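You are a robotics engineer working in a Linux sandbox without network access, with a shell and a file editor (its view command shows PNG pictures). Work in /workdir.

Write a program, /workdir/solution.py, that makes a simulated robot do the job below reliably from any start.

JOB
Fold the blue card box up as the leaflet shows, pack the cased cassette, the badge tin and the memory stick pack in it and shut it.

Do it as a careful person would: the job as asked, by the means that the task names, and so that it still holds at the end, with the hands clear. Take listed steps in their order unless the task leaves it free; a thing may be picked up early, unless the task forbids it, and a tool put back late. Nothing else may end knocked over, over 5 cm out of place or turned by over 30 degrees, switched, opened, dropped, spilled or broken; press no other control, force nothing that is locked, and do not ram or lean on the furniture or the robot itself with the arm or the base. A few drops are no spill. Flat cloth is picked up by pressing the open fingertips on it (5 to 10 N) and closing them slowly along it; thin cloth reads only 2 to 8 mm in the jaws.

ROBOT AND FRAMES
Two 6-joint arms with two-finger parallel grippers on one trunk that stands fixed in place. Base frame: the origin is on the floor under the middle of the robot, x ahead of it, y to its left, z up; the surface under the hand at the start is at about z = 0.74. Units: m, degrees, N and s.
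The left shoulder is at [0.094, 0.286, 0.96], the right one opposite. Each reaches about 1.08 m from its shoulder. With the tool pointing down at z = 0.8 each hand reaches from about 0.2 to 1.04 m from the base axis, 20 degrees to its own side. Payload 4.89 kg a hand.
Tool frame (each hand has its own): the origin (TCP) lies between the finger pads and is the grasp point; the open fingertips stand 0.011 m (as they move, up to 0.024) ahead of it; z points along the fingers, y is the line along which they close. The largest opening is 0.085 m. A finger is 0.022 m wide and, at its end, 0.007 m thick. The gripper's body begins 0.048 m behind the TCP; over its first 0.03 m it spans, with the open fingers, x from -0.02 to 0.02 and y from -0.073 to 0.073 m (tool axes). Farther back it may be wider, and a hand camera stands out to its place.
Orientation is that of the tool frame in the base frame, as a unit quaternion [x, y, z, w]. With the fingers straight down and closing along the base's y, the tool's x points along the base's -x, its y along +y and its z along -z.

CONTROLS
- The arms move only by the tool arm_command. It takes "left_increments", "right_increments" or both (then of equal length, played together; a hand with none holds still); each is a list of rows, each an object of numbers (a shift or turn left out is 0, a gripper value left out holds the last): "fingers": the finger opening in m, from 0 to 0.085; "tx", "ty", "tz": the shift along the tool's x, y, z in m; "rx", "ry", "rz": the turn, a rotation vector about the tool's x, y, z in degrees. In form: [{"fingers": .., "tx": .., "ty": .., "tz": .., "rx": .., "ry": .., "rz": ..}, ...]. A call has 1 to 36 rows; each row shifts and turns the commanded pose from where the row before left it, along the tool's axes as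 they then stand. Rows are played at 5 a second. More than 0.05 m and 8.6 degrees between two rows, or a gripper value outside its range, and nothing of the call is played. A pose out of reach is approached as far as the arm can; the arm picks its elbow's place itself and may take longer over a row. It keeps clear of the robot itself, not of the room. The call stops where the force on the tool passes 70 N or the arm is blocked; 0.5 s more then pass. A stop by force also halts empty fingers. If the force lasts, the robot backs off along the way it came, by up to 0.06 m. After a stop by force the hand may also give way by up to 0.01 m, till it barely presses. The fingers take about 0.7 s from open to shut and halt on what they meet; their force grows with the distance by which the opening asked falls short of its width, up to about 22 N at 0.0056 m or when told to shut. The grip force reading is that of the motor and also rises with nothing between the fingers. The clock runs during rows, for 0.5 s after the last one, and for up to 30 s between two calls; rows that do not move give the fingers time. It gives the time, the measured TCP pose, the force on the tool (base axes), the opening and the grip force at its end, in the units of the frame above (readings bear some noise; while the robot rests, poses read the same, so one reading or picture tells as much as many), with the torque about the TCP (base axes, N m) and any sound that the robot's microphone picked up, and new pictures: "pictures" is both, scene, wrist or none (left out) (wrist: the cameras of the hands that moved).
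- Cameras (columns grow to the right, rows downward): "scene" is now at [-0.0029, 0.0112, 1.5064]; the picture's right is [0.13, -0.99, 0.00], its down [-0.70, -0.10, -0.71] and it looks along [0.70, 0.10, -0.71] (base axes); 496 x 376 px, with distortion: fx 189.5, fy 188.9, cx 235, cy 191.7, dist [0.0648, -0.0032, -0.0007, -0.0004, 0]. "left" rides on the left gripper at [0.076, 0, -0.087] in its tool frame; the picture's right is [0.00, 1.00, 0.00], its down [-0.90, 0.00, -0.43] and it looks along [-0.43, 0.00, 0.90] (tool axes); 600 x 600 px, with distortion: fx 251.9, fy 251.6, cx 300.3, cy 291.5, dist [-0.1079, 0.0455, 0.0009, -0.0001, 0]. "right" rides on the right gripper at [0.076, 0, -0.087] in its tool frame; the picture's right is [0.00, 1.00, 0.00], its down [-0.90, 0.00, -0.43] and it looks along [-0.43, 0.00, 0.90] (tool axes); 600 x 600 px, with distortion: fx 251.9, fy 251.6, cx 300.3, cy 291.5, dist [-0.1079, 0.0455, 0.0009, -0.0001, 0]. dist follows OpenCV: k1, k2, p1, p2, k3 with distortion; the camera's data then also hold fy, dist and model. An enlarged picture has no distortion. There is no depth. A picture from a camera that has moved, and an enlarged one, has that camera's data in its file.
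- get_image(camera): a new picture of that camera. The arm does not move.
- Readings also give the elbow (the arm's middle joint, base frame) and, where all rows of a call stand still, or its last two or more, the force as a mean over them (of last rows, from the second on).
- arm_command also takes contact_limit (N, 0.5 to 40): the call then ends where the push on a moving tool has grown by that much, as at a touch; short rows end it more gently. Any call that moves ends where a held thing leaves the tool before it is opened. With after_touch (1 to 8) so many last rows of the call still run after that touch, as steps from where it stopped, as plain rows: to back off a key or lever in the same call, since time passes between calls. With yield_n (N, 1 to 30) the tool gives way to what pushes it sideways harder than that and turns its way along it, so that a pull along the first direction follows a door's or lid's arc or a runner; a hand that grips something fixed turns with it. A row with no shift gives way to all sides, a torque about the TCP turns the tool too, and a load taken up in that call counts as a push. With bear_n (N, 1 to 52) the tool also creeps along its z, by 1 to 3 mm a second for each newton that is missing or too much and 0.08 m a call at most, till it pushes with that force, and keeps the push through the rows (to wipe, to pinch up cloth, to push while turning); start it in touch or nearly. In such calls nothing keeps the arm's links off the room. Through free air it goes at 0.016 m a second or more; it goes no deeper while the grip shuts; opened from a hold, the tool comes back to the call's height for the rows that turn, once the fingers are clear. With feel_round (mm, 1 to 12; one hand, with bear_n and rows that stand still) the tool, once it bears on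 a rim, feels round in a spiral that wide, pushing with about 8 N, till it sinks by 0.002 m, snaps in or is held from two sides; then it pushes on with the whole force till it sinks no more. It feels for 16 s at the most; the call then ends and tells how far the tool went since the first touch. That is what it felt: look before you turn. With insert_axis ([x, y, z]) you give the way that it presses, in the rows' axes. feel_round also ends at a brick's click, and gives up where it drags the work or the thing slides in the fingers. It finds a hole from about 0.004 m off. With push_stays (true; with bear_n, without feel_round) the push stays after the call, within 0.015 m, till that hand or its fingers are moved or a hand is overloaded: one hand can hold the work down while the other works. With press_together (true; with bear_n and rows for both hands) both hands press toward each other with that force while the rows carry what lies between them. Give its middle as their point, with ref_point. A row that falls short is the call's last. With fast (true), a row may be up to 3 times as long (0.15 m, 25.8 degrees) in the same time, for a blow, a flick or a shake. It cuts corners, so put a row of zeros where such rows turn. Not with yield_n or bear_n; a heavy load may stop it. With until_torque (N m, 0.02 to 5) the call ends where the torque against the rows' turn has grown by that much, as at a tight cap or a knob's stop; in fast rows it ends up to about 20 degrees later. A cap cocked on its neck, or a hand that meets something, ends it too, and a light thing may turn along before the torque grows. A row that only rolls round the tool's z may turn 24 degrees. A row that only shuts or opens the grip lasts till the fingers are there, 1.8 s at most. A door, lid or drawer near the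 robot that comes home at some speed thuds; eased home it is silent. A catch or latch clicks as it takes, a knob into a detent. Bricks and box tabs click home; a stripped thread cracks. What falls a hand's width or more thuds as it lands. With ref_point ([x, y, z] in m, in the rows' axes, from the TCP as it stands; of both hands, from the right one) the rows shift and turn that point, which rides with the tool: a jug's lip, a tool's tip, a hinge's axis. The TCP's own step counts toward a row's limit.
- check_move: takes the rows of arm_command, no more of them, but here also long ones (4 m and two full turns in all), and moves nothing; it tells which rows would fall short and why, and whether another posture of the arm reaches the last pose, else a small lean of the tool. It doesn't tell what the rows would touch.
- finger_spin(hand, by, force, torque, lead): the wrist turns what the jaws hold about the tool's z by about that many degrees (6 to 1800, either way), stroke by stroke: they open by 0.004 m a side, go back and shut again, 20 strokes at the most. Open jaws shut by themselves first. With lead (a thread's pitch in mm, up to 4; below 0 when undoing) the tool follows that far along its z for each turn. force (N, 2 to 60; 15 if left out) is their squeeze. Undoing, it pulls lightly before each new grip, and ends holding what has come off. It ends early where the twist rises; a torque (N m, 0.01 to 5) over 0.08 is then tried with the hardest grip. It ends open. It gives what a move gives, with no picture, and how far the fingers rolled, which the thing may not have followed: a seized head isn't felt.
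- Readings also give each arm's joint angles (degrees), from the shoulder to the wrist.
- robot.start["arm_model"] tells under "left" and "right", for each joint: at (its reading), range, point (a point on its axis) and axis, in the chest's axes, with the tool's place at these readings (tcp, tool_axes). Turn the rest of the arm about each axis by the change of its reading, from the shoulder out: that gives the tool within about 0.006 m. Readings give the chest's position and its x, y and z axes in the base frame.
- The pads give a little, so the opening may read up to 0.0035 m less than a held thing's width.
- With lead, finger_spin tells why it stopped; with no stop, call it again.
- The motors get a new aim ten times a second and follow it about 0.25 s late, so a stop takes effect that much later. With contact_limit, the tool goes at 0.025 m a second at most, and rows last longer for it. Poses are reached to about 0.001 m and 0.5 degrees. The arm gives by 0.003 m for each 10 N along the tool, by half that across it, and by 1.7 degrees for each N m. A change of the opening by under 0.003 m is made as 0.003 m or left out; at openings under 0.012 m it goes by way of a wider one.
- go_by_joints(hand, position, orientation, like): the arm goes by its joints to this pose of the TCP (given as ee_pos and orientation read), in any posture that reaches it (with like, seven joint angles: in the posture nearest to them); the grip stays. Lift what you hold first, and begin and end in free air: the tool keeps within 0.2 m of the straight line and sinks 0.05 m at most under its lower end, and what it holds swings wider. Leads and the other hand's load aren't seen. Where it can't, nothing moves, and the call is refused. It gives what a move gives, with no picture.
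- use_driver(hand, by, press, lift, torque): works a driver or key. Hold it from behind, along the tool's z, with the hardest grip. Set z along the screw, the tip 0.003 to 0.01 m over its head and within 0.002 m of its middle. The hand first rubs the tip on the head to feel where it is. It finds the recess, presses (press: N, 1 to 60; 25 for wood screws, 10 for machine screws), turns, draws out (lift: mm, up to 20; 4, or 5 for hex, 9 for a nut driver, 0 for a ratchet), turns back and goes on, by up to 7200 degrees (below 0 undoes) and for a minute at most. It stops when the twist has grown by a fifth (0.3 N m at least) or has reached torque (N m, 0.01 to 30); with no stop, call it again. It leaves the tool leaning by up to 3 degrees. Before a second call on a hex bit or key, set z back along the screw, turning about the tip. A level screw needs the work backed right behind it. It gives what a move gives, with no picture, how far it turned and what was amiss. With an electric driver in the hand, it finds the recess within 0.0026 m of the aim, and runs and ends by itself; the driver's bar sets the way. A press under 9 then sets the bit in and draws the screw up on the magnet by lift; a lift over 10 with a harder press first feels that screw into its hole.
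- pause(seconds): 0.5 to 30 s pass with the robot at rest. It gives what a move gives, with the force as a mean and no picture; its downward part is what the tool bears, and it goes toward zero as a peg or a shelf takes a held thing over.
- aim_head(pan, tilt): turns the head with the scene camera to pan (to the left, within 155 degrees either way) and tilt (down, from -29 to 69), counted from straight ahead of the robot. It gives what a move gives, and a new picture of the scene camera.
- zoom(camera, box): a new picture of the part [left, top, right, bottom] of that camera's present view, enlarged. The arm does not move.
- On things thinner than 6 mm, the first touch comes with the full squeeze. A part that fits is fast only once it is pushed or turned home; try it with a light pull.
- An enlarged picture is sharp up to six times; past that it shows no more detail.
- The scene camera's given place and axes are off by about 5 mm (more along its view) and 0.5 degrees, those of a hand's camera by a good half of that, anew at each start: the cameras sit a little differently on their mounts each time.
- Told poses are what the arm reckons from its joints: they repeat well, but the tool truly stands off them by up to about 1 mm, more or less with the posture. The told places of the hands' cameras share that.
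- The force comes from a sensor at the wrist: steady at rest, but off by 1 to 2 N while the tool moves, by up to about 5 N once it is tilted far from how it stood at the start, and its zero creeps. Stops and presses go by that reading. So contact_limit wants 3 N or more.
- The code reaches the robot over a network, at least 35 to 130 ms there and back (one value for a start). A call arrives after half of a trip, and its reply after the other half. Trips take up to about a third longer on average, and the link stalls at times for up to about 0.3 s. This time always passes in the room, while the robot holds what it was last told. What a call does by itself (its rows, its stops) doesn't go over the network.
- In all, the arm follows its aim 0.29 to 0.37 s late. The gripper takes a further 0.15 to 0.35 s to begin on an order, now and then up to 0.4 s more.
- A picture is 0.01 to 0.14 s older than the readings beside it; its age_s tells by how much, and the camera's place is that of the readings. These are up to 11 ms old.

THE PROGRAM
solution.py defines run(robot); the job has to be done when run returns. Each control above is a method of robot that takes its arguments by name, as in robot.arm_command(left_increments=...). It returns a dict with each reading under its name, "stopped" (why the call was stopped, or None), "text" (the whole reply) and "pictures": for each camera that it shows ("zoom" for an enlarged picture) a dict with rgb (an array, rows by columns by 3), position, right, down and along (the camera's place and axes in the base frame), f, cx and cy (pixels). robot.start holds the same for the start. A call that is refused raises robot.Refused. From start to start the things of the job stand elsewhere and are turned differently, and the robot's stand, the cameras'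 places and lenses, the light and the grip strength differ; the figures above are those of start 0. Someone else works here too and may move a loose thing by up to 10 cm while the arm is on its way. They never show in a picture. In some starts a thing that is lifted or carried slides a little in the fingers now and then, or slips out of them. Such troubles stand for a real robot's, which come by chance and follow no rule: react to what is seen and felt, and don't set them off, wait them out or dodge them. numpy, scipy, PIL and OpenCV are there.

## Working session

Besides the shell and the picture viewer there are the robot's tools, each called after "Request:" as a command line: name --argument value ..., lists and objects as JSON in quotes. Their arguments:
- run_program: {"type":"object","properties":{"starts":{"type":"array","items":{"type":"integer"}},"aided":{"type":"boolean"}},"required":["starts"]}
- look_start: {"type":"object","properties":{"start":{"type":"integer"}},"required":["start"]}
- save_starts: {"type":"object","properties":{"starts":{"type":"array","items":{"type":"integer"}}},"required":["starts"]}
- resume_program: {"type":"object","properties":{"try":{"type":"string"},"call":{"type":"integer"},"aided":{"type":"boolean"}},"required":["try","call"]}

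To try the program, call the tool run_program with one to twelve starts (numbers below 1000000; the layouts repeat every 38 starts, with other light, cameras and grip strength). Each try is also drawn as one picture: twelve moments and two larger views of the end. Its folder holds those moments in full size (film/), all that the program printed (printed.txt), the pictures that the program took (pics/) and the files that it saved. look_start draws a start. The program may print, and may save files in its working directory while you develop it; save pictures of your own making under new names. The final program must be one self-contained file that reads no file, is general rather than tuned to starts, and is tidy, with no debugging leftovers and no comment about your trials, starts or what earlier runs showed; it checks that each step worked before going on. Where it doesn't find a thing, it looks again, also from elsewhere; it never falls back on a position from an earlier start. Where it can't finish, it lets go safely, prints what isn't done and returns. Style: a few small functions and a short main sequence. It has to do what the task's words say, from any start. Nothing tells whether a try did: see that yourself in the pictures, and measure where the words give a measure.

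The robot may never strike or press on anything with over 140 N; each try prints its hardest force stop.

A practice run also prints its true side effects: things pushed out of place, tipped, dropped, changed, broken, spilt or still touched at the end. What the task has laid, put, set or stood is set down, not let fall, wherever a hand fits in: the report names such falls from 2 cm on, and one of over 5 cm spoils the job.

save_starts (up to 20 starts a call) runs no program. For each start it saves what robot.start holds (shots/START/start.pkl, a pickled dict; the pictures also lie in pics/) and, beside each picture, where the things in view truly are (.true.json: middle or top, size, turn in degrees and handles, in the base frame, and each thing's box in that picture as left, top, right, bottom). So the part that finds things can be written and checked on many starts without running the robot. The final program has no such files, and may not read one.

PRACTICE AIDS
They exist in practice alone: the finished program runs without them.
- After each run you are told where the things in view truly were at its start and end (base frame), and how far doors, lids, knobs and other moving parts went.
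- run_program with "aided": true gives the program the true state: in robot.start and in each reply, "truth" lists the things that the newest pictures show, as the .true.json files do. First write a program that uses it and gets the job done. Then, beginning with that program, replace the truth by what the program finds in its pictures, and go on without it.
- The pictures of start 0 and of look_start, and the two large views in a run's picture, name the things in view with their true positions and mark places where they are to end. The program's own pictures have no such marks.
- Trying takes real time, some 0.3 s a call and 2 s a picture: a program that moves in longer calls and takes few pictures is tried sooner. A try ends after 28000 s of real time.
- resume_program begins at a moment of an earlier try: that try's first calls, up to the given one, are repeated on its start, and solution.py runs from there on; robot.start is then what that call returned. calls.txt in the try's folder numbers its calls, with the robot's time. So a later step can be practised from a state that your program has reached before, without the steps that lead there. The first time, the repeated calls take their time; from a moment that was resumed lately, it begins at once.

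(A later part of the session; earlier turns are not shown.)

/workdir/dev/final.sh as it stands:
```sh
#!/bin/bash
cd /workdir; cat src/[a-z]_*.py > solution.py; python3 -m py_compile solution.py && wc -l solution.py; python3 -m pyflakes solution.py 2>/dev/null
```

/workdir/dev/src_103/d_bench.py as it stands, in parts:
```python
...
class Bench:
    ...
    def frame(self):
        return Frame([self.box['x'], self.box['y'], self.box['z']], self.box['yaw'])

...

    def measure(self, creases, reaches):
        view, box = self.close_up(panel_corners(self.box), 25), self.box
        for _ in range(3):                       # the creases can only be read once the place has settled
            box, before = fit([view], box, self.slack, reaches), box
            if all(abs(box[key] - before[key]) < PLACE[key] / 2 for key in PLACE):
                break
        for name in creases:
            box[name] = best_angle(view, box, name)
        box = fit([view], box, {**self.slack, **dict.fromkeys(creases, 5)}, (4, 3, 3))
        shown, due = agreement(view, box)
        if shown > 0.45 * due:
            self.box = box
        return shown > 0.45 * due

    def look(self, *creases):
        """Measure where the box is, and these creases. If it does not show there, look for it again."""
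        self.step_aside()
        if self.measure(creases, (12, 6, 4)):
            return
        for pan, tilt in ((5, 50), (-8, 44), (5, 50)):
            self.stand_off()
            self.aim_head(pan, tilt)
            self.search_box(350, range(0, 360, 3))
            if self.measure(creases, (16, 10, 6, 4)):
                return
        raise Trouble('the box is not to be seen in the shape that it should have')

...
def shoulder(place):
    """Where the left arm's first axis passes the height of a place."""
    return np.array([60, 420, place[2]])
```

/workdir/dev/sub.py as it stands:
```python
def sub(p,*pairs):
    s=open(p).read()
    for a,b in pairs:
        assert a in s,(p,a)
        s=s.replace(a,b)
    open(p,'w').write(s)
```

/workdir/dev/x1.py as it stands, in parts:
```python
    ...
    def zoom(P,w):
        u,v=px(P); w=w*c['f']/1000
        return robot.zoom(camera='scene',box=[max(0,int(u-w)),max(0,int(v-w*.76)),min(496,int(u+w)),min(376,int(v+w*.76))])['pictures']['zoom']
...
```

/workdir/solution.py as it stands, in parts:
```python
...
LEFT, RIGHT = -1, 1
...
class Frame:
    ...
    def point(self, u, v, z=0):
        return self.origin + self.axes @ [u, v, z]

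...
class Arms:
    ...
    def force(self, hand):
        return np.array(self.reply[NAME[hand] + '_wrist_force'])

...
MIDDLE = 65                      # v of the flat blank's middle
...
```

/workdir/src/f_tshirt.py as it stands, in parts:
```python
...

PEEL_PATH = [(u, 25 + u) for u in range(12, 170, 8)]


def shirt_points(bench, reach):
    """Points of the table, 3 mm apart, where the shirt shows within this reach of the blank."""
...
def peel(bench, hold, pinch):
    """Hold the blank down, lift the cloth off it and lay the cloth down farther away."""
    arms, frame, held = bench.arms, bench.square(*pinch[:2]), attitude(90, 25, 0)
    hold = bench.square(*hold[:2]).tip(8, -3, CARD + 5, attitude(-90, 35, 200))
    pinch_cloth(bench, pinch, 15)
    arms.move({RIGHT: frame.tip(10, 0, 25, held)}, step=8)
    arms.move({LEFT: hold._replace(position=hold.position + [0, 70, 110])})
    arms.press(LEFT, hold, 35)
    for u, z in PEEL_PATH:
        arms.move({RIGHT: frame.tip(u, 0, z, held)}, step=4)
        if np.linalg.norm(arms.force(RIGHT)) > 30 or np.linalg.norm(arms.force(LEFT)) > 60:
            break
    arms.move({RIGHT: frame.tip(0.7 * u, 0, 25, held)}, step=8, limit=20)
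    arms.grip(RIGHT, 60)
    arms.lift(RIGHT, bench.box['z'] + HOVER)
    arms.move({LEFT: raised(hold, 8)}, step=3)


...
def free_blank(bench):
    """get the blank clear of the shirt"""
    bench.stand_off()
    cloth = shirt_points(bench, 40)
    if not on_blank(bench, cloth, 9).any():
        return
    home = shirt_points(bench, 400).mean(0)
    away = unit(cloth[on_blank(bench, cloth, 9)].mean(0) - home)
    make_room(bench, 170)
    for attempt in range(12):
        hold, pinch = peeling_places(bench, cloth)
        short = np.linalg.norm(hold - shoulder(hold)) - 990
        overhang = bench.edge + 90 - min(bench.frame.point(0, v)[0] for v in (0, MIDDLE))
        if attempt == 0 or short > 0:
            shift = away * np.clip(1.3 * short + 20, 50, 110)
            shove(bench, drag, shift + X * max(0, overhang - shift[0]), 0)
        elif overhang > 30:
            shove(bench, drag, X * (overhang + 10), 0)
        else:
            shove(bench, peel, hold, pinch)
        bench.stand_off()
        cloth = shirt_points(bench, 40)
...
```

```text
truly, at the end (base frame, m): blue card box middle [0.612, -0.088, 0.741], turned -165.0 degrees; cased cassette middle [0.489, 0.427, 0.775], turned 0.0 degrees; blue card box inside top [0.612, -0.09, 0.743], turned -165.0 degrees; badge tin middle [0.489, 0.336, 0.749], turned -10.0 degrees; memory stick pack middle [0.491, 0.246, 0.748], turned 1.0 degrees; cracked pinch roller middle [0.59, 0.53, 0.747], turned -90.0 degrees; cover nut middle [0.654, 0.34, 0.855], turned -90.0 degrees; tape echo time knob middle [0.6, 0.34, 0.778], turned to 135.0 degrees (shut 0.0, open 270.0); blue card box right lid wing middle [0.556, -0.306, 0.743], turned to 0.2 degrees (shut 90.0, open 0.0); head cover middle [0.654, 0.34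, 0.827], turned -90.0 degrees
truly, parts that move: tape echo mix knob turns from 0 (shut) to 270 (open) degrees: 135 at the start, 135 to 135 on the way, 135 at the end; tape echo repeat knob turns from 0 (shut) to 270 (open) degrees: 135 at the start, 135 to 135 on the way, 135 at the end; tape echo time knob turns from 0 (shut) to 270 (open) degrees: 135 at the start, 135 to 135 on the way, 135 at the end; blue card box right back ear turns from 90 (shut) to 0 (open) degrees: 0 at the start, 0 to 1.4 on the way, 1.2 at the end; blue card box right lid wing turns from 90 (shut) to 0 (open) degrees: -0 at the start, -0 to 0.2 on the way, 0.2 at the end; blue card box right side turns from 90 (shut) to 0 (open) degrees: -0 at the start, -0 to 0.7 on the way, 0.6 at the end; blue card box back wall turns from 90 (shut) to 0 (open) degrees: 0.3 at the start, -0.6 to 15.2 on the way, 3.1 at the end; blue card box lid turns from 90 (shut) to 0 (open) degrees: 0.8 at the start, -20.1 to 2.9 on the way, -4 at the end
Looking again, because an arm was stopped: stopped in row 2 (right hand): the force on the tool passed its limit at 70 N (the readings are from after the stop); the commanded pose is now the measured one.

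start 89: the program ran to its end; ended at 360 s after 177 calls; force stops 0; side effects: none; picture: runs/107_start89/film.png
truly, at the start (base frame, m): blue card box middle [0.71, -0.218, 0.742], turned 168.0 degrees; cased cassette middle [0.746, 0.009, 0.775], turned 5.0 degrees; blue card box inside top [0.71, -0.22, 0.743], turned 168.0 degrees; badge tin middle [0.646, 0.147, 0.749], turned -53.0 degrees; memory stick pack middle [0.881, 0.025, 0.748], turned -119.0 degrees; cover nut middle [0.704, 0.34, 0.855], turned -90.0 degrees; head cover middle [0.704, 0.34, 0.827], turned -90.0 degrees; tape echo middle [0.739, 0.34, 0.8], turned -90.0 degrees; tape echo repeat knob middle [0.65, 0.298, 0.778], turned to 135.0 degrees (shut 0.0, open 270.0); tape echo mix knob middle [0.65, 0.256, 0.778], turned to 135.0 degrees (shut 0.0, open 270.0); tape echo time knob middle [0.65, 0.34, 0.778], turned to 135.0 degrees (shut 0.0, open 270.0); blue card box lid middle [0.671, -0.407, 0.743], turned to 0.3 degrees (shut 90.0, open 0.0); blue card box right lid wing middle [0.564, -0.388, 0.743], turned to -0.0 degrees (shut 90.0, open 0.0); blue card box back wall middle [0.69, -0.315, 0.742], turned to 0.4 degrees (shut 90.0, open 0.0); blue card box right back ear middle [0.574, -0.29, 0.742], turned to -0.0 degrees (shut 90.0, open 0.0); blue card box lid flap middle [0.653, -0.495, 0.745], turned to -0.1 degrees (shut 90.0, open 0.0)
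truly, at the end (base frame, m): blue card box middle [0.669, -0.099, 0.742], turned 178.0 degrees; cased cassette middle [0.539, 0.38, 0.775], turned 0.0 degrees; blue card box inside top [0.669, -0.1, 0.743], turned 178.0 degrees; badge tin middle [0.539, 0.291, 0.749], turned -53.0 degrees; memory stick pack middle [0.539, 0.2, 0.748], turned -180.0 degrees; blue card box right lid wing middle [0.553, -0.291, 0.742], turned to 1.3 degrees (shut 90.0, open 0.0)
truly, parts that move: tape echo repeat knob turns from 0 (shut) to 270 (open) degrees: 135 at the start, 135 to 135 on the way, 135 at the end; tape echo mix knob turns from 0 (shut) to 270 (open) degrees: 135 at the start, 135 to 135 on the way, 135 at the end; tape echo time knob turns from 0 (shut) to 270 (open) degrees: 135 at the start, 135 to 135 on the way, 135 at the end; blue card box lid turns from 90 (shut) to 0 (open) degrees: 0.3 at the start, -0.5 to 1.3 on the way, 0 at the end; blue card box right lid wing turns from 90 (shut) to 0 (open) degrees: -0 at the start, -0 to 1.6 on the way, 1.3 at the end; blue card box back wall turns from 90 (shut) to 0 (open) degrees: 0.4 at the start, -0.6 to 1.4 on the way, -0 at the end; blue card box right back ear turns from 90 (shut) to 0 (open) degrees: -0 at the start, -0 to 1.4 on the way, 1.3 at the end; blue card box lid flap turns from 90 (shut) to 0 (open) degrees: -0.1 at the start, -2.3 to 8.2 on the way, 0.3 at the end

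start 98: the program ran to its end; ended at 520 s after 259 calls; force stops 0; side effects: none; picture: runs/107_start98/film.png
truly, at the start (base frame, m): blue card box middle [0.59, -0.186, 0.742], turned -140.0 degrees; cased cassette middle [0.691, 0.06, 0.775], turned 18.0 degrees; blue card box inside top [0.591, -0.188, 0.744], turned -140.0 degrees; badge tin middle [0.462, 0.175, 0.749], turned 89.0 degrees; memory stick pack middle [0.57, 0.089, 0.748], turned -93.0 degrees; cover nut middle [0.654, 0.39, 0.855], turned -90.0 degrees; tape echo mix knob middle [0.6, 0.306, 0.778], turned to 135.0 degrees (shut 0.0, open 270.0); head cover middle [0.654, 0.39, 0.827], turned -90.0 degrees; tape echo repeat knob middle [0.6, 0.348, 0.778], turned to 135.0 degrees (shut 0.0, open 270.0); tape echo time knob middle [0.6, 0.39, 0.778], turned to 135.0 degrees (shut 0.0, open 270.0); tape echo middle [0.689, 0.39, 0.8], turned -90.0 degrees; blue card box right lid wing middle [0.631, -0.407, 0.744], turned to 0.0 degrees (shut 90.0, open 0.0); blue card box lid middle [0.713, -0.335, 0.743], turned to 0.0 degrees (shut 90.0, open 0.0); teal t-shirt middle [0.675, -0.508, 0.767], its own corners (two of the hem, then the upper outer ends) [[0.62, -0.531, 0.746], [0.646, -0.484, 0.742], [0.684, -0.541, 0.741], [0.672, -0.361, 0.748]], the middle of its top edge [0.715, -0.47, 0.742], 20% lying open; blue card box lid flap middle [0.771, -0.404, 0.744], turned to -0.0 degrees (shut 90.0, open 0.0); blue card box right back ear middle [0.562, -0.338, 0.743], turned to -0.0 degrees (shut 90.0, open 0.0)
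truly, at the end (base frame, m): blue card box middle [0.516, -0.141, 0.743], turned -135.0 degrees; cased cassette middle [0.487, 0.402, 0.775], turned 0.0 degrees; blue card box inside top [0.517, -0.142, 0.744], turned -135.0 degrees; badge tin middle [0.489, 0.313, 0.749], turned 89.0 degrees; memory stick pack middle [0.488, 0.219, 0.748], turned 0.0 degrees; cover nut middle [0.654, 0.39, 0.855], turned -90.0 degrees; tape echo time knob middle [0.6, 0.39, 0.778], turned to 135.0 degrees (shut 0.0, open 270.0); blue card box right back ear middle [0.501, -0.295, 0.743], turned to 0.7 degrees (shut 90.0, open 0.0); cracked pinch roller middle [0.59, 0.58, 0.747], turned -90.0 degrees; head cover middle [0.654, 0.39, 0.827], turned -90.0 degrees; tape echo repeat knob middle [0.6, 0.348, 0.778], turned to 135.0 degrees (shut 0.0, open 270.0); blue card box right side middle [0.431, -0.225, 0.743], turned to 0.2 degrees (shut 90.0, open 0.0); blue card box right lid wing middle [0.577, -0.357, 0.743], turned to 1.5 degrees (shut 90.0, open 0.0); tape echo mix knob middle [0.6, 0.306, 0.778], turned to 135.0 degrees (shut 0.0, open 270.0)
truly, parts that move: tape echo mix knob turns from 0 (shut) to 270 (open) degrees: 135 at the start, 135 to 135 on the way, 135 at the end; tape echo repeat knob turns from 0 (shut) to 270 (open) degrees: 135 at the start, 135 to 135 on the way, 135 at the end; tape echo time knob turns from 0 (shut) to 270 (open) degrees: 135 at the start, 135 to 135 on the way, 135 at the end; blue card box right lid wing turns from 90 (shut) to 0 (open) degrees: 0 at the start, -1 to 5.2 on the way, 1.5 at the end; blue card box lid turns from 90 (shut) to 0 (open) degrees: 0 at the start, -17.5 to 1 on the way, -2.5 at the end; blue card box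 lid flap turns from 90 (shut) to 0 (open) degrees: -0 at the start, -0 to 22.4 on the way, 8.1 at the end; blue card box right back ear turns from 90 (shut) to 0 (open) degrees: -0 at the start, -0 to 0.8 on the way, 0.7 at the end; blue card box right side turns from 90 (shut) to 0 (open) degrees: -0 at the start, -0 to 0.5 on the way, 0.2 at the end
```

```bash
cd /workdir; for s in 9 10 13 22 47 48 51 60 85 86 89 98; do echo "=== $s"; sed -n '/== free_blank/,$p' runs/107_start$s/log.txt | grep -E 'caught|variant|/w|STOP.*force|FAILED|drag|teal|done' | sed 's/\/w[0-9]*//g' | cut -c1-170 | head -24; done
```

```text
=== 9
25 caught 800 [-88.5 238.1]
26 teal 4444 [ 692.3 -521.2]
96 drag [-18.3  46.5] 0
104 caught 791 [-88.6 243.1]
104 variant F hold [-25. 265.] pinch [-110.9  272.9] base [ 666. -428.]
140 2/28 2/39 2/34 4/41 2/28 3/30 4/37 6/30 7/34 2/33 4/40 5/40 6/29 8/30 8/38 9/32 12/34 13/35 16/36 16/36
147 caught 103 [-108.2  251.8]
150 drag [-18.3  46.5] 0
158 caught 56 [-105.1  258.9]
158 variant F hold [-60. 255.] pinch [-114.7  272.2] base [ 684.  -400.7]
195 5/43 9/43 16/42 2/41 2/40 2/40 2/40 2/40 2/40 3/41 2/40 2/41 2/41 2/41 1/40 2/40 2/41 2/40 2/40 2/40
202 caught 0 
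203 teal 3733 [ 686.2 -614.5]
213 teal 3613 [ 691.5 -519.2]
217 done t=431
=== 10
25 caught 289 [ 27.2 294.4]
26 teal 4325 [ 690.6 -569.9]
97 drag [-18.   76.2] 0
104 caught 271 [ 26.9 293.9]
108 drag [-11.5  48.7] 0
115 caught 271 [ 26.9 293.6]
115 variant F hold [-15. 275.] pinch [ 29.5 319.6] base [ 658.2 -372.7]
151 7/40 10/40 14/39 19/39 25/42 2/40 1/41 1/40 1/40 1/40 2/40 1/40 1/40 1/40 1/40 1/39 1/40 1/39 1/40 1/39
158 caught 0 
159 teal 4183 [ 670.9 -564.9]
163 done t=318
=== 13
25 caught 1046 [-53.8 259.7]
26 teal 4560 [ 744.7 -571.4]
96 drag [-37.8 101.3] 0
103 caught 978 [-50.1 262.3]
107 drag [-17.5  46.8] 0
114 caught 951 [-50.1 262.3]
114 variant F hold [  0. 245.] pinch [-91.3 296.8] base [ 739.2 -410.2]
126   STOP stopped in row 1 (left hand): the force on the tool passed its limit at 70 N (the readings
134 LOOK FAILED 0.00 751.4,-165.5,-172.0 T(447,-817,-165,2)
138 LOOK FAILED 0.08 1059.4,-305.5,-138.0 T(447,-817,-165,2)
142 LOOK FAILED 0.06 1083.4,-317.5,-129.0 T(447,-817,-165,2)
146 LOOK FAILED 0.08 1063.4,-309.5,-138.0 T(447,-817,-165,2)
146 FAILED Traceback (most recent call last):
=== 22
25 caught 922 [ 87.8 239.9]
26 teal 4416 [ 692.9 -516.7]
96 drag [-18.1 108.5] 0
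104 caught 672 [ 94.3 238.7]
104 variant F hold [ 50. 270.] pinch [116.8 269.9] base [ 653.  -369.4]
141 10/35 15/34 17/35 8/34 2/34 3/34 2/34 2/34 3/34 3/34 6/34 9/34 12/34 14/35 18/35 19/35 22/36 25/36 24/38 28/38
148 caught 305 [104.4 244.1]
151 drag [ 8.4 49.3] 0
159 caught 355 [ 89.9 259. ]
159 variant F hold [ 50. 275.] pinch [107.7 275.5] base [ 617.  -397.1]
197 3/40 4/40 3/40 4/40 8/39 2/40 2/40 1/39 1/39 2/39 1/40 1/40 2/41 2/41 1/41 1/41 2/41 1/40 1/41 1/41
204 caught 0 
205 teal 3770 [ 677.7 -565.3]
215 teal 3565 [ 698. -514.]
219 done t=412
=== 47
25 caught 829 [-88.3 239.5]
26 teal 4457 [ 690.6 -520.8]
117 drag [-18.5  46.5] 0
124 caught 784 [-88.6 242.6]
124 variant G hold [-35. 250.] pinch [-111.1  272.7] base [ 666.  -427.7]
164 2/33 2/33 3/51 5/35 6/36 9/36 11/36 11/37 11/36 12/36 11/36 8/36 13/36 13/36 17/33 10/30 3/35 3/44 4/34 5/29 8/28 7/31 9/33 12/33
169 LOOK FAILED 0.45 646.5,-138.9,-194.0 T(642,-139,166,2) flap=0/9
173 LOOK FAILED 0.45 646.5,-138.9,-195.0 T(642,-139,166,2) flap=0/9
177 LOOK FAILED 0.44 646.5,-138.9,-195.0 T(642,-139,166,2) flap=0/9
181 LOOK FAILED 0.44 646.5,-138.9,-195.0 T(642,-139,166,2) flap=0/9
181 FAILED Traceback (most recent call last):
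=== 48
25 caught 287 [ 27.  294.9]
26 teal 4450 [ 693.5 -571.8]
96 drag [-18.6  77.9] 0
103 caught 261 [ 25.  295.1]
106 drag [-12.4  51.9] 0
114 caught 271 [ 25.7 294.2]
114 variant G hold [-15. 275.] pinch [ 26.6 319.8] base [ 658.2 -369.6]
154 5/43 7/43 8/42 15/41 20/40 21/40 2/41 1/40 1/41 1/40 1/41 1/41 1/40 1/40 1/40 1/41 1/40 1/40 1/41 1/40 1/40 1/40 1/40 1/40
161 caught 0 
162 teal 4238 [ 683.3 -568.3]
166 done t=321
=== 51
25 caught 1032 [-53.9 259.9]
26 teal 4480 [ 742.4 -572. ]
110 drag [-36.9 100.6] 0
117 caught 959 [-50.4 263. ]
121 drag [-17.2  46.9] 0
128 caught 941 [-49.9 263.2]
128 variant G hold [ -0. 245.] pinch [-62.5 318.3] base [ 704.7 -436.9]
169 1/39 2/39 3/39 5/39 6/38 1/38 1/39 3/38 7/38 10/38 12/37 11/37 8/37 12/37 15/37 19/37 12/38 16/38 19/38 1/37 1/37 1/38 1/37 1/38
176 caught 0 
177 teal 3242 [ 728.9 -634.5]
187 teal 3934 [ 739.  -583.4]
191 done t=378
=== 60
25 caught 919 [ 88.3 239.3]
26 teal 4402 [ 690.  -518.3]
96 drag [-18.1 108.5] 0
104 caught 673 [ 93.1 239.2]
108 drag [-8.2 49.3] 0
115 caught 635 [ 93.8 240.4]
115 variant G hold [ 50. 270.] pinch [112.6 270.6] base [ 645.  -329.2]
155 3/37 7/38 10/37 12/38 8/39 17/37 19/37 20/37 23/39 25/41 15/38 15/39 17/42 24/44 30/48 20/44 27/46 21/44 1/36 1/36 0/36 1/35 1/36 0/36
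162 caught 0 
163 teal 3758 [ 667.3 -509.3]
167 done t=321
=== 85
25 caught 832 [-88.3 239.4]
26 teal 4446 [ 691.5 -521.5]
120 drag [-18.8  46.4] 0
127 caught 766 [-88.  245.5]
127 variant H hold [-35. 250.] pinch [-111.9  273. ] base [ 669.  -428.2]
168 2/32 3/31 6/33 5/31 6/35 6/29 2/29 1/30 1/34 2/30 3/32 5/32 5/32 1/32 2/31 2/31 3/31 4/31 6/31 7/31 9/32 1/31 1/31 1/31
175 caught 0 
176 teal 3508 [ 686.7 -639.8]
186 teal 4014 [ 690.4 -548.1]
196 teal 4245 [ 692.6 -524. ]
200 done t=378
=== 86
25 caught 289 [ 27.2 294.4]
26 teal 4293 [ 691.3 -570.1]
96 drag [-18.1  76.9] 0
104 caught 267 [ 25.6 293.7]
108 drag [-11.5  48.7] 0
115 caught 267 [ 25.8 293.8]
115 variant H hold [-15. 275.] pinch [ 26.2 320.2] base [ 662.  -369.2]
138   STOP stopped in row 2 (right hand): the force on the tool passed its limit at 70 N (the reading
138 4/37 4/36 6/37 8/37 11/36 16/36 21/38 21/39 23/40
148 caught 186 [  8.6 296.1]
148 variant H hold [  0. 265.] pinch [  7.7 319.3] base [ 673.  -387.1]
187 3/37 2/37 2/36 4/37 6/37 9/37 13/35 14/36 13/36 20/35 1/33 0/33 1/33 1/33 1/33 1/34 1/33 1/33 1/33 1/33 0/33 1/33 1/33 1/33
194 caught 0 
195 teal 3129 [ 660.2 -579.1]
205 teal 2316 [ 636.  -583.7]
215 teal 3760 [ 731.2 -555. ]
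225 teal 4030 [ 698.3 -572.4]
229 done t=476
=== 89
25 caught 1044 [-53.7 259.4]
26 teal 4586 [ 743.6 -572.7]
97 drag [-37.5 100.5] 0
104 caught 956 [-49.7 263.1]
108 drag [-17.5  46.8] 0
115 caught 955 [-49.7 262.7]
115 variant H hold [  0. 245.] pinch [-92.7 299.4] base [ 733.3 -397.2]
155 2/37 2/37 1/37 2/37 1/37 1/37 2/37 3/37 4/37 5/37 9/37 11/37 2/37 1/37 2/37 1/37 2/37 2/37 2/37 2/37 2/37 2/37 2/37 2/37
162 caught 0 
163 teal 3851 [ 710.  -567.5]
173 teal 4322 [ 732.9 -570.9]
177 done t=360
=== 98
25 caught 935 [ 88.1 239.3]
26 teal 4422 [ 689.1 -519.2]
96 drag [-17.8 108.5] 0
103 caught 698 [ 92.  239.9]
106 drag [-8.1 49.3] 0
113 caught 687 [ 92.3 240.6]
113 variant H hold [ 50. 270.] pinch [114.  271.5] base [ 636.  -346.2]
145 2/40 3/40 7/40 9/38 9/39 7/38 16/39 15/39 15/39 24/40 14/40 17/43 23/44 30/48
152 caught 496 [ 72.6 268.8]
152 variant H hold [ 25. 275.] pinch [100.9 281.9] base [ 624.  -381.3]
188 2/32 2/32 2/33 3/33 4/32 4/32 5/31 4/32 6/31 7/32 9/32 12/32 13/32 14/31 10/30 16/32 22/35 28/42 32/48
195 caught 380 [101.  243.3]
195 variant H hold [ 60. 270.] pinch [115.9 267.6] base [ 621.  -395.3]
237 2/33 5/33 8/33 13/33 14/34 17/36 22/38 27/38 28/38 29/38 29/40 2/32 2/32 2/32 2/32 2/32 2/32 1/32 2/32 2/32 2/32 2/31 2/32 2/32
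244 caught 0 
245 teal 3427 [ 646.1 -577.3]
255 teal 3515 [ 683.9 -514.4]
259 done t=520
```

```bash
cd /workdir; sed -n '/^11[4-9] \|^12[0-9] \|^13[0-4] /p' runs/107_start13/full.txt | cut -c1-130; ls runs/107_start13/film; ls runs/107_start13/pics | grep zoom.png | tail -12 | tr '\n' ' '; sed -n 120,135p runs/107_start13/calls.txt; ls runs/107_start47/pics | grep zoom.png | tail -12 | tr '\n' ' '; python3 - <<'E'
from PIL import Image, ImageDraw
import glob
f=sorted(glob.glob('runs/107_start13/film/*'))[-5:]
z=sorted(glob.glob('runs/107_start13/pics/*zoom.png'))[-9:-5]+sorted(glob.glob('runs/107_start47/pics/*zoom.png'))[-8:-5]
W=Image.new('RGB',(4*480,3*360))
for i,p in enumerate(f+z):
    im=Image.open(p).convert('RGB')
    if 'film' in p: im=im.crop((250,100,590,355))
    im=im.resize((480,360),Image.LANCZOS)
    ImageDraw.Draw(im).text((5,5),p[5:],fill='yellow')
    W.paste(im,(i%4*480,i//4*360))
W.save('/tmp/f22.png')
E
```

```text
114 caught 951 [-50.1 262.3]
114 variant F hold [  0. 245.] pinch [-91.3 296.8] base [ 739.2 -410.2]
115 _mv2:1651 L[440,-564,298]F[-1,0,0]w85 R[-89,296,86]F[-1,-0,1]w70 
116 _mv2:1651 L[440,-564,298]F[-1,0,0]w85 R[-89,297,11]F[-0,-0,7]w70 touch
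117 _mv2:1651 L[440,-564,298]F[-1,0,0]w85 R[-89,295,10]F[2,0,19]w6 
118 _mv2:1651 L[440,-564,298]F[-1,0,0]w85 R[-89,295,10]F[2,0,19]w6 
119 _mv2:1651 L[440,-564,298]F[-0,0,0]w85 R[-88,293,17]F[-1,-1,0]w5 
120 _mv2:1651 L[440,-564,298]F[-0,-0,0]w85 R[-90,304,22]F[-1,-2,1]w5 
121 _mv2:1651 L[9,183,117]F[-1,-0,0]w0 R[-90,304,22]F[-1,-2,1]w5 
122 _mv2:1651 L[1,252,16]F[-1,-1,0]w0 R[-90,304,22]F[-1,-2,0]w5 
123 _mv2:1651 L[1,253,10]F[2,-2,21]w0 R[-90,303,22]F[-1,-1,1]w5 
124 _mv2:1651 L[-0,253,10]F[2,-2,25]w0 R[-89,303,23]F[-1,-1,0]w5 
125 _mv2:1651 L[-0,253,10]F[1,-0,29]w0 R[-89,303,23]F[-1,-2,1]w5 
126   STOP stopped in row 1 (left hand): the force on the tool passed its limit at 70 N (the readings
126 
127 _mv2:1651 L[-3,253,16]F[-1,0,4]w30 R[-90,304,22]F[0,-2,2]w5 
128 _mv2:1651 L[-3,253,17]F[-1,0,4]w30 R[-90,304,23]F[-1,-2,1]w35 
129 _mv2:1651 L[-3,253,116]F[-1,-1,0]w30 R[-90,304,23]F[-1,-1,2]w35 
130 _mv2:1651 L[-3,253,116]F[-0,-0,0]w30 R[-89,304,120]F[-1,-1,1]w35 
131 _mv2:1651 L[32,-309,170]F[0,-0,0]w0 R[-46,438,171]F[-0,-0,0]w0 
133 _mv2:1651 L[-43,-310,169]F[0,-1,0]w0 R[61,436,169]F[-0,-0,-0]w0 
134 LOOK FAILED 0.00 751.4,-165.5,-172.0 T(447,-817,-165,2)
00_0s.png
01_19s.png
02_38s.png
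03_70s.png
04_90s.png
05_112s.png
06_134s.png
07_163s.png
08_196s.png
09_249s.png
10_280s.png
11_288s.png
127_zoom.png 135_zoom.png 138_zoom.png 140_zoom.png 161_zoom.png 163_zoom.png 167_zoom.png 168_zoom.png 171_zoom.png 172_zoom.png 175_zoom.png 176_zoom.png 120 248.8 s arm_command
121 254.0 s arm_command
122 255.5 s arm_command
123 257.6 s arm_command
124 258.7 s arm_command
125 259.6 s arm_command
126 261.0 s arm_command
127 263.8 s arm_command
128 265.4 s arm_command
129 267.1 s arm_command
130 268.6 s arm_command
131 272.1 s arm_command
132 272.1 s zoom
133 274.5 s arm_command
134 274.5 s zoom
135 279.2 s arm_command
138_zoom.png 147_zoom.png 149_zoom.png 151_zoom.png 200_zoom.png 202_zoom.png 205_zoom.png 206_zoom.png 209_zoom.png 210_zoom.png 213_zoom.png 214_zoom.png 
```

View /tmp/f22.png

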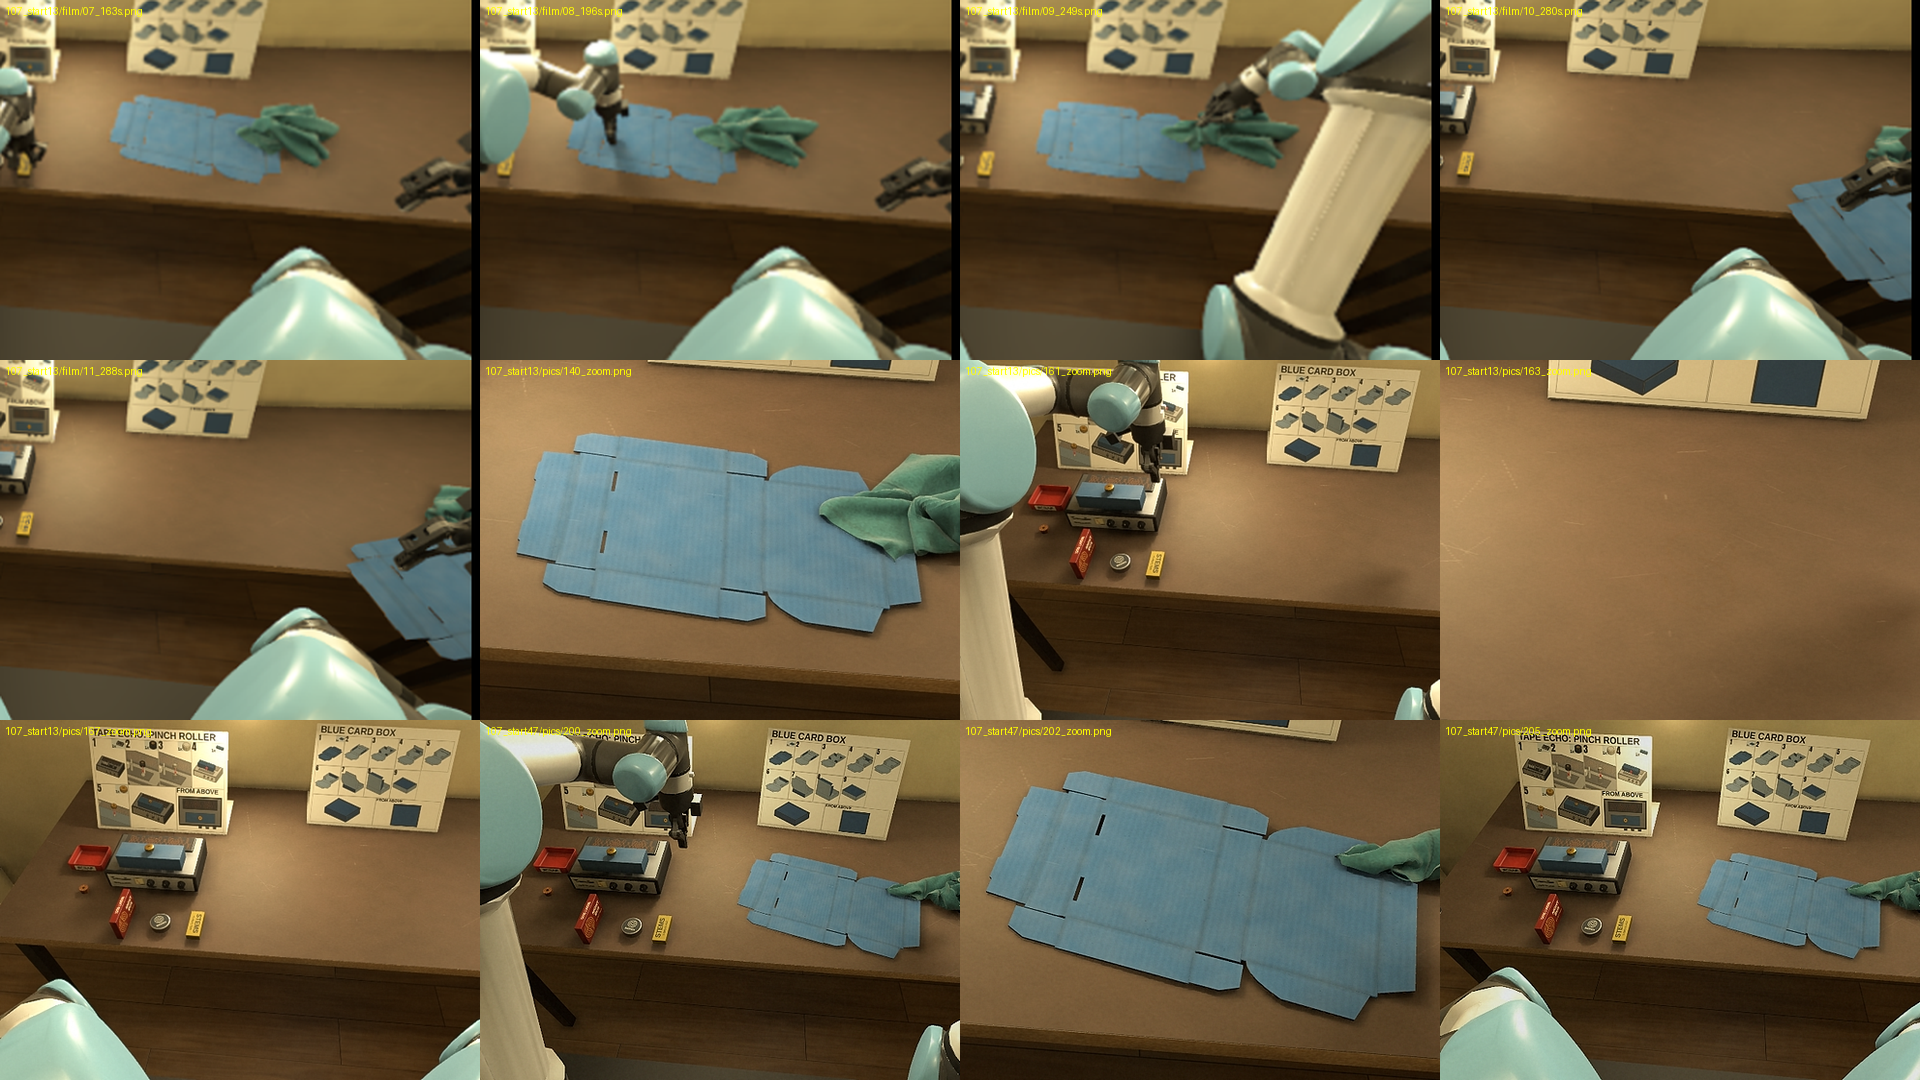

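```bash
cd /workdir; python3 - <<'E'
import sys; sys.path.insert(0,'dev')
from sub import sub
sub('src/f_tshirt.py',('''PEEL_PATH = [(u, 25 + u) for u in range(12, 170, 8)]


''',''),('''    for u, z in PEEL_PATH:
''','''    for u, z in [(0, z) for z in range(35, 140, 10)] + [(u, 135 + u / 2) for u in range(12, 185, 13)]:
'''),('arms.force(RIGHT)) > 30','arms.force(RIGHT)) > 33'),
('"""Hold the blank down, lift the cloth off it and lay the cloth down farther away."""','"""Hold the blank down, draw the cloth up and away from it, and lay the cloth down there."""'),
('for attempt in range(12):','for attempt in range(10):'),
('''        short = np.linalg.norm(hold - shoulder(hold)) - 990
        overhang = bench.edge + 90 - min(bench.frame.point(0, v)[0] for v in (0, MIDDLE))
''','''        short = np.linalg.norm(hold - shoulder(hold)) - 990                             # of the left arm's reach
        overhang = bench.edge + 90 - min(bench.frame.point(0, v)[0] for v in (0, MIDDLE))  # toward the table's edge
'''))
sub('src/d_bench.py',('def measure(self, creases, reaches):','def measure(self, creases, reaches, least=0.45):'),
('''        if shown > 0.45 * due:
            self.box = box
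        return shown > 0.45 * due
''','''        if shown > least * due:
            self.box = box
        return shown > least * due
'''),('''        for pan, tilt in ((5, 50), (-8, 44), (5, 50)):
''','''        for pan, tilt, least in ((5, 50, 0.45), (-8, 44, 0.45), (5, 50, 0.38)):
'''),('if self.measure(creases, (16, 10, 6, 4)):','if self.measure(creases, (16, 10, 6, 4), least):'))
sub('src/f_tshirt.py',('''990                             # of the left arm's reach''','''990      # beyond the left arm's reach'''),('''(0, MIDDLE))  # toward the table's edge''','(0, MIDDLE))'))
E
bash dev/final.sh; diff dev/tidy_103.py solution.py; awk 'length>120' solution.py | wc -l; grep -n "open(\|truth\|PEEL_PATH" solution.py; cp solution.py dev/tidy_108.py
```

```text
1566 solution.py
653c653
<     def measure(self, creases, reaches):
---
>     def measure(self, creases, reaches, least=0.45):
663c663
<         if shown > 0.45 * due:
---
>         if shown > least * due:
665c665
<         return shown > 0.45 * due
---
>         return shown > least * due
672c672
<         for pan, tilt in ((5, 50), (-8, 44), (5, 50)):
---
>         for pan, tilt, least in ((5, 50, 0.45), (-8, 44, 0.45), (5, 50, 0.38)):
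676c676
<             if self.measure(creases, (16, 10, 6, 4)):
---
>             if self.measure(creases, (16, 10, 6, 4), least):
996c996
<     """Hold the blank down, lift the cloth off it and lay the cloth down farther away."""
---
>     """Hold the blank down, draw the cloth up and away from it, and lay the cloth down there."""
1003,1005c1003,1005
<     for z in range(35, 170, 10):
<         arms.move({RIGHT: frame.tip(0, 0, z, held)}, step=4)
<         if np.linalg.norm(arms.force(RIGHT)) > 30 or np.linalg.norm(arms.force(LEFT)) > 60:
---
>     for u, z in [(0, z) for z in range(35, 140, 10)] + [(u, 135 + u / 2) for u in range(12, 185, 13)]:
>         arms.move({RIGHT: frame.tip(u, 0, z, held)}, step=4)
>         if np.linalg.norm(arms.force(RIGHT)) > 33 or np.linalg.norm(arms.force(LEFT)) > 60:
1007c1007
<     arms.move({RIGHT: [frame.tip(z / 10, 0, 0.6 * z, held), frame.tip(z / 3, 0, 20, held)]}, step=8, limit=20)
---
>     arms.move({RIGHT: frame.tip(0.7 * u, 0, 25, held)}, step=8, limit=20)
1036c1036
<     for attempt in range(12):
---
>     for attempt in range(10):
1038c1038,1039
<         short = np.linalg.norm(hold - shoulder(hold)) - 990
---
>         short = np.linalg.norm(hold - shoulder(hold)) - 990      # beyond the left arm's reach
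>         overhang = bench.edge + 90 - min(bench.frame.point(0, v)[0] for v in (0, MIDDLE))
1040c1041,1044
<             shove(bench, drag, away * np.clip(1.3 * short + 20, 50, 110), 0)
---
>             shift = away * np.clip(1.3 * short + 20, 50, 110)
>             shove(bench, drag, shift + X * max(0, overhang - shift[0]), 0)
>         elif overhang > 30:
>             shove(bench, drag, X * (overhang + 10), 0)
0
```

Request:
run_program --starts '[161,200,203,250,30,31,32,33,34,35,36,37]'

```text
start 161: the program ran to its end; ended at 1604 s after 818 calls; force stops 1, the hardest at 70 N; side effects: none; picture: runs/108_start161/film.png
truly, at the start (base frame, m): blue card box middle [0.646, -0.172, 0.742], turned 162.0 degrees; cased cassette middle [0.687, 0.114, 0.775], turned -18.0 degrees; blue card box inside top [0.645, -0.174, 0.744], turned 162.0 degrees; badge tin middle [0.476, 0.132, 0.749], turned -93.0 degrees; memory stick pack middle [0.803, 0.103, 0.748], turned 52.0 degrees; cover nut middle [0.654, 0.39, 0.855], turned -90.0 degrees; tape echo mix knob middle [0.6, 0.306, 0.778], turned to 135.0 degrees (shut 0.0, open 270.0); head cover middle [0.654, 0.39, 0.827], turned -90.0 degrees; blue card box left back ear middle [0.727, -0.303, 0.743], turned to -0.0 degrees (shut 90.0, open 0.0); blue card box left lid wing middle [0.687, -0.393, 0.743], turned to -0.0 degrees (shut 90.0, open 0.0); tape echo repeat knob middle [0.6, 0.348, 0.778], turned to 135.0 degrees (shut 0.0, open 270.0); blue card box back wall middle [0.614, -0.266, 0.743], turned to 0.1 degrees (shut 90.0, open 0.0); blue card box lid middle [0.585, -0.356, 0.743], turned to -0.0 degrees (shut 90.0, open 0.0); blue card box left side middle [0.759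, -0.21, 0.743], turned to -0.0 degrees (shut 90.0, open 0.0); tape echo time knob middle [0.6, 0.39, 0.778], turned to 135.0 degrees (shut 0.0, open 270.0); teal t-shirt middle [0.674, -0.508, 0.767], its own corners (two of the hem, then the upper outer ends) [[0.62, -0.531, 0.746], [0.646, -0.484, 0.742], [0.684, -0.541, 0.741], [0.672, -0.361, 0.748]], the middle of its top edge [0.715, -0.47, 0.742], 20% lying open
truly, at the end (base frame, m): blue card box middle [0.574, -0.112, 0.741], turned -94.0 degrees; cased cassette middle [0.575, -0.157, 0.751], turned -4.0 degrees; blue card box inside top [0.576, -0.113, 0.743], turned -94.0 degrees; badge tin middle [0.612, -0.074, 0.752], turned -100.0 degrees; memory stick pack middle [0.55, -0.072, 0.751], turned -94.0 degrees; cover nut middle [0.654, 0.39, 0.855], turned -90.0 degrees; cracked pinch roller middle [0.59, 0.58, 0.747], turned -90.0 degrees; head cover middle [0.654, 0.39, 0.827], turned -90.0 degrees
truly, parts that move: tape echo mix knob turns from 0 (shut) to 270 (open) degrees: 135 at the start, 135 to 135 on the way, 135 at the end; blue card box left back ear turns from 90 (shut) to 0 (open) degrees: -0 at the start, -14.5 to 153.4 on the way, 90 at the end; blue card box left lid wing turns from 90 (shut) to 0 (open) degrees: -0 at the start, -2.1 to 103.2 on the way, 87.5 at the end; tape echo repeat knob turns from 0 (shut) to 270 (open) degrees: 135 at the start, 135 to 135 on the way, 135 at the end; blue card box back wall turns from 90 (shut) to 0 (open) degrees: 0.1 at the start, -2.9 to 90.5 on the way, 90.5 at the end; blue card box lid turns from 90 (shut) to 0 (open) degrees: -0 at the start, -16.5 to 91.1 on the way, 91.1 at the end; blue card box left side turns from 90 (shut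) to 0 (open) degrees: -0 at the start, -0 to 141.4 on the way, 89.3 at the end; tape echo time knob turns from 0 (shut) to 270 (open) degrees: 135 at the start, 135 to 135 on the way, 135 at the end
Done: find the blank and the table
Looking again, because an arm was stopped: stopped in row 3 (left hand): the force on the tool passed its limit at 70 N (the readings are from after the stop); the commanded pose is now the measured one.
Done: get the blank clear of the shirt
Done: move the things to pack out of the way
Done: lay the blank square before the robot
Done: fold the side walls up
Done: turn the four ears in
Done: crease the inner wall so that it will roll in
Done: fold the front wall up and roll it over until its tabs click home
Done: crease the back wall by tipping the tray over it
Done: fold the lid's wings and flap, and stand the tray on its floor again
Done: pack the cassette, the tin and the memory stick pack
Done: shut the lid with its wings and flap inside

start 200: the program ran to its end; ended at 1307 s after 650 calls; force stops 0; side effects: none; picture: runs/108_start200/film.png
truly, at the start (base frame, m): blue card box middle [0.644, -0.154, 0.742], turned -171.0 degrees; cased cassette middle [0.753, 0.019, 0.775], turned -26.0 degrees; blue card box inside top [0.644, -0.156, 0.743], turned -171.0 degrees; badge tin middle [0.546, 0.116, 0.749], turned -11.0 degrees; memory stick pack middle [0.674, 0.127, 0.748], turned -12.0 degrees; cover nut middle [0.654, 0.34, 0.855], turned -90.0 degrees; blue card box back wall middle [0.659, -0.252, 0.742], turned to 0.3 degrees (shut 90.0, open 0.0); head cover middle [0.654, 0.34, 0.827], turned -90.0 degrees; blue card box right back ear middle [0.541, -0.27, 0.742], turned to 0.0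 degrees (shut 90.0, open 0.0); blue card box lid middle [0.673, -0.345, 0.743], turned to 0.8 degrees (shut 90.0, open 0.0); blue card box right side middle [0.526, -0.172, 0.742], turned to -0.0 degrees (shut 90.0, open 0.0); blue card box right lid wing middle [0.566, -0.365, 0.743], turned to -0.0 degrees (shut 90.0, open 0.0); blue card box left back ear middle [0.776, -0.234, 0.742], turned to 0.0 degrees (shut 90.0, open 0.0); blue card box left lid wing middle [0.781, -0.332, 0.743], turned to -0.0 degrees (shut 90.0, open 0.0); blue card box left side middle [0.762, -0.136, 0.742], turned to 0.0 degrees (shut 90.0, open 0.0); tape echo middle [0.689, 0.34, 0.8], turned -90.0 degrees
truly, at the end (base frame, m): blue card box middle [0.574, -0.111, 0.741], turned -94.0 degrees; cased cassette middle [0.576, -0.153, 0.751], turned -3.0 degrees; blue card box inside top [0.576, -0.111, 0.743], turned -94.0 degrees; badge tin middle [0.614, -0.071, 0.752], turned -13.0 degrees; memory stick pack middle [0.552, -0.068, 0.751], turned -93.0 degrees; cracked pinch roller middle [0.59, 0.53, 0.747], turned -90.0 degrees; cover nut middle [0.654, 0.34, 0.855], turned -90.0 degrees; head cover middle [0.654, 0.34, 0.827], turned -90.0 degrees
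truly, parts that move: blue card box back wall turns from 90 (shut) to 0 (open) degrees: 0.3 at the start, -0.4 to 90.5 on the way, 90.5 at the end; blue card box right back ear turns from 90 (shut) to 0 (open) degrees: 0 at the start, -22.5 to 155.1 on the way, 90.1 at the end; blue card box lid turns from 90 (shut) to 0 (open) degrees: 0.8 at the start, -0.5 to 91.1 on the way, 91.1 at the end; blue card box right side turns from 90 (shut) to 0 (open) degrees: -0 at the start, -0 to 144.1 on the way, 89.8 at the end; blue card box right lid wing turns from 90 (shut) to 0 (open) degrees: -0 at the start, -0 to 108.4 on the way, 87.6 at the end; blue card box left back ear turns from 90 (shut) to 0 (open) degrees: 0 at the start, -19.5 to 157.4 on the way, 90.7 at the end; blue card box left lid wing turns from 90 (shut) to 0 (open) degrees: -0 at the start, -0 to 102.9 on the way, 87.5 at the end; blue card box left side turns from 90 (shut) to 0 (open) degrees: 0 at the start, 0 to 143 on the way, 89.3 at the end
Done: find the blank and the table
Done: get the blank clear of the shirt
Done: move the things to pack out of the way
Done: lay the blank square before the robot
Done: fold the side walls up
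Done: turn the four ears in
Done: crease the inner wall so that it will roll in
Done: fold the front wall up and roll it over until its tabs click home
Done: crease the back wall by tipping the tray over it
Done: fold the lid's wings and flap, and stand the tray on its floor again
Done: pack the cassette, the tin and the memory stick pack
Done: shut the lid with its wings and flap inside

start 203: the program ran to its end; ended at 1686 s after 775 calls; force stops 1, the hardest at 70 N; side effects: none; picture: runs/108_start203/film.png
truly, at the start (base frame, m): blue card box middle [0.71, -0.218, 0.742], turned 168.0 degrees; cased cassette middle [0.746, 0.009, 0.775], turned 5.0 degrees; blue card box inside top [0.71, -0.22, 0.743], turned 168.0 degrees; badge tin middle [0.646, 0.147, 0.749], turned -53.0 degrees; memory stick pack middle [0.881, 0.025, 0.748], turned -119.0 degrees; blue card box right back ear middle [0.574, -0.29, 0.742], turned to -0.0 degrees (shut 90.0, open 0.0); blue card box right lid wing middle [0.564, -0.388, 0.743], turned to -0.0 degrees (shut 90.0, open 0.0); blue card box right side middle [0.593, -0.194, 0.742], turned to -0.0 degrees (shut 90.0, open 0.0); blue card box back wall middle [0.69, -0.315, 0.742], turned to 0.4 degrees (shut 90.0, open 0.0); blue card box lid middle [0.671, -0.407, 0.743], turned to 0.3 degrees (shut 90.0, open 0.0); cover nut middle [0.704, 0.34, 0.855], turned -90.0 degrees; tape echo mix knob middle [0.65, 0.256, 0.778], turned to 135.0 degrees (shut 0.0, open 270.0); head cover middle [0.704, 0.34, 0.827], turned -90.0 degrees; blue card box lid flap middle [0.653, -0.495, 0.745], turned to -0.1 degrees (shut 90.0, open 0.0); tape echo repeat knob middle [0.65, 0.298, 0.778],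 turned to 135.0 degrees (shut 0.0, open 270.0); blue card box right front ear middle [0.614, -0.094, 0.742], turned to 0.2 degrees (shut 90.0, open 0.0)
truly, at the end (base frame, m): blue card box middle [0.571, -0.109, 0.741], turned -100.0 degrees; cased cassette middle [0.564, -0.152, 0.751], turned -12.0 degrees; blue card box inside top [0.573, -0.109, 0.743], turned -100.0 degrees; badge tin middle [0.608, -0.075, 0.752], turned -57.0 degrees; memory stick pack middle [0.557, -0.065, 0.751], turned 81.0 degrees
truly, parts that move: blue card box right back ear turns from 90 (shut) to 0 (open) degrees: -0 at the start, -19.6 to 155.8 on the way, 91.2 at the end; blue card box right lid wing turns from 90 (shut) to 0 (open) degrees: -0 at the start, -16.9 to 83.8 on the way, 0.8 at the end; blue card box right side turns from 90 (shut) to 0 (open) degrees: -0 at the start, -0 to 143 on the way, 88.6 at the end; blue card box back wall turns from 90 (shut) to 0 (open) degrees: 0.4 at the start, -0.7 to 90.9 on the way, 51.5 at the end; blue card box lid turns from 90 (shut) to 0 (open) degrees: 0.3 at the start, -3.8 to 89.2 on the way, 53.3 at the end; tape echo mix knob turns from 0 (shut) to 270 (open) degrees: 135 at the start, 135 to 135 on the way, 135 at the end; blue card box lid flap turns from 90 (shut) to 0 (open) degrees: -0.1 at the start, -3 to 136.7 on the way, 81.3 at the end; tape echo repeat knob turns from 0 (shut) to 270 (open) degrees: 135 at the start, 135 to 135 on the way, 135 at the end
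Done: find the blank and the table
Looking again, because an arm was stopped: stopped in row 1 (left hand): the force on the tool passed its limit at 70 N (the readings are from after the stop); the commanded pose is now the measured one.
Done: get the blank clear of the shirt
Done: move the things to pack out of the way
Done: lay the blank square before the robot
Done: fold the side walls up
Done: turn the four ears in
Done: crease the inner wall so that it will roll in
Done: fold the front wall up and roll it over until its tabs click home
Done: crease the back wall by tipping the tray over it
Done: fold the lid's wings and flap, and stand the tray on its floor again
Done: pack the cassette, the tin and the memory stick pack
Stopped, because the lid does not stay shut. Not done: shut the lid with its wings and flap inside.

start 250: the program ran to its end; ended at 1452 s after 710 calls; force stops 1, the hardest at 70 N; side effects: none; picture: runs/108_start250/film.png
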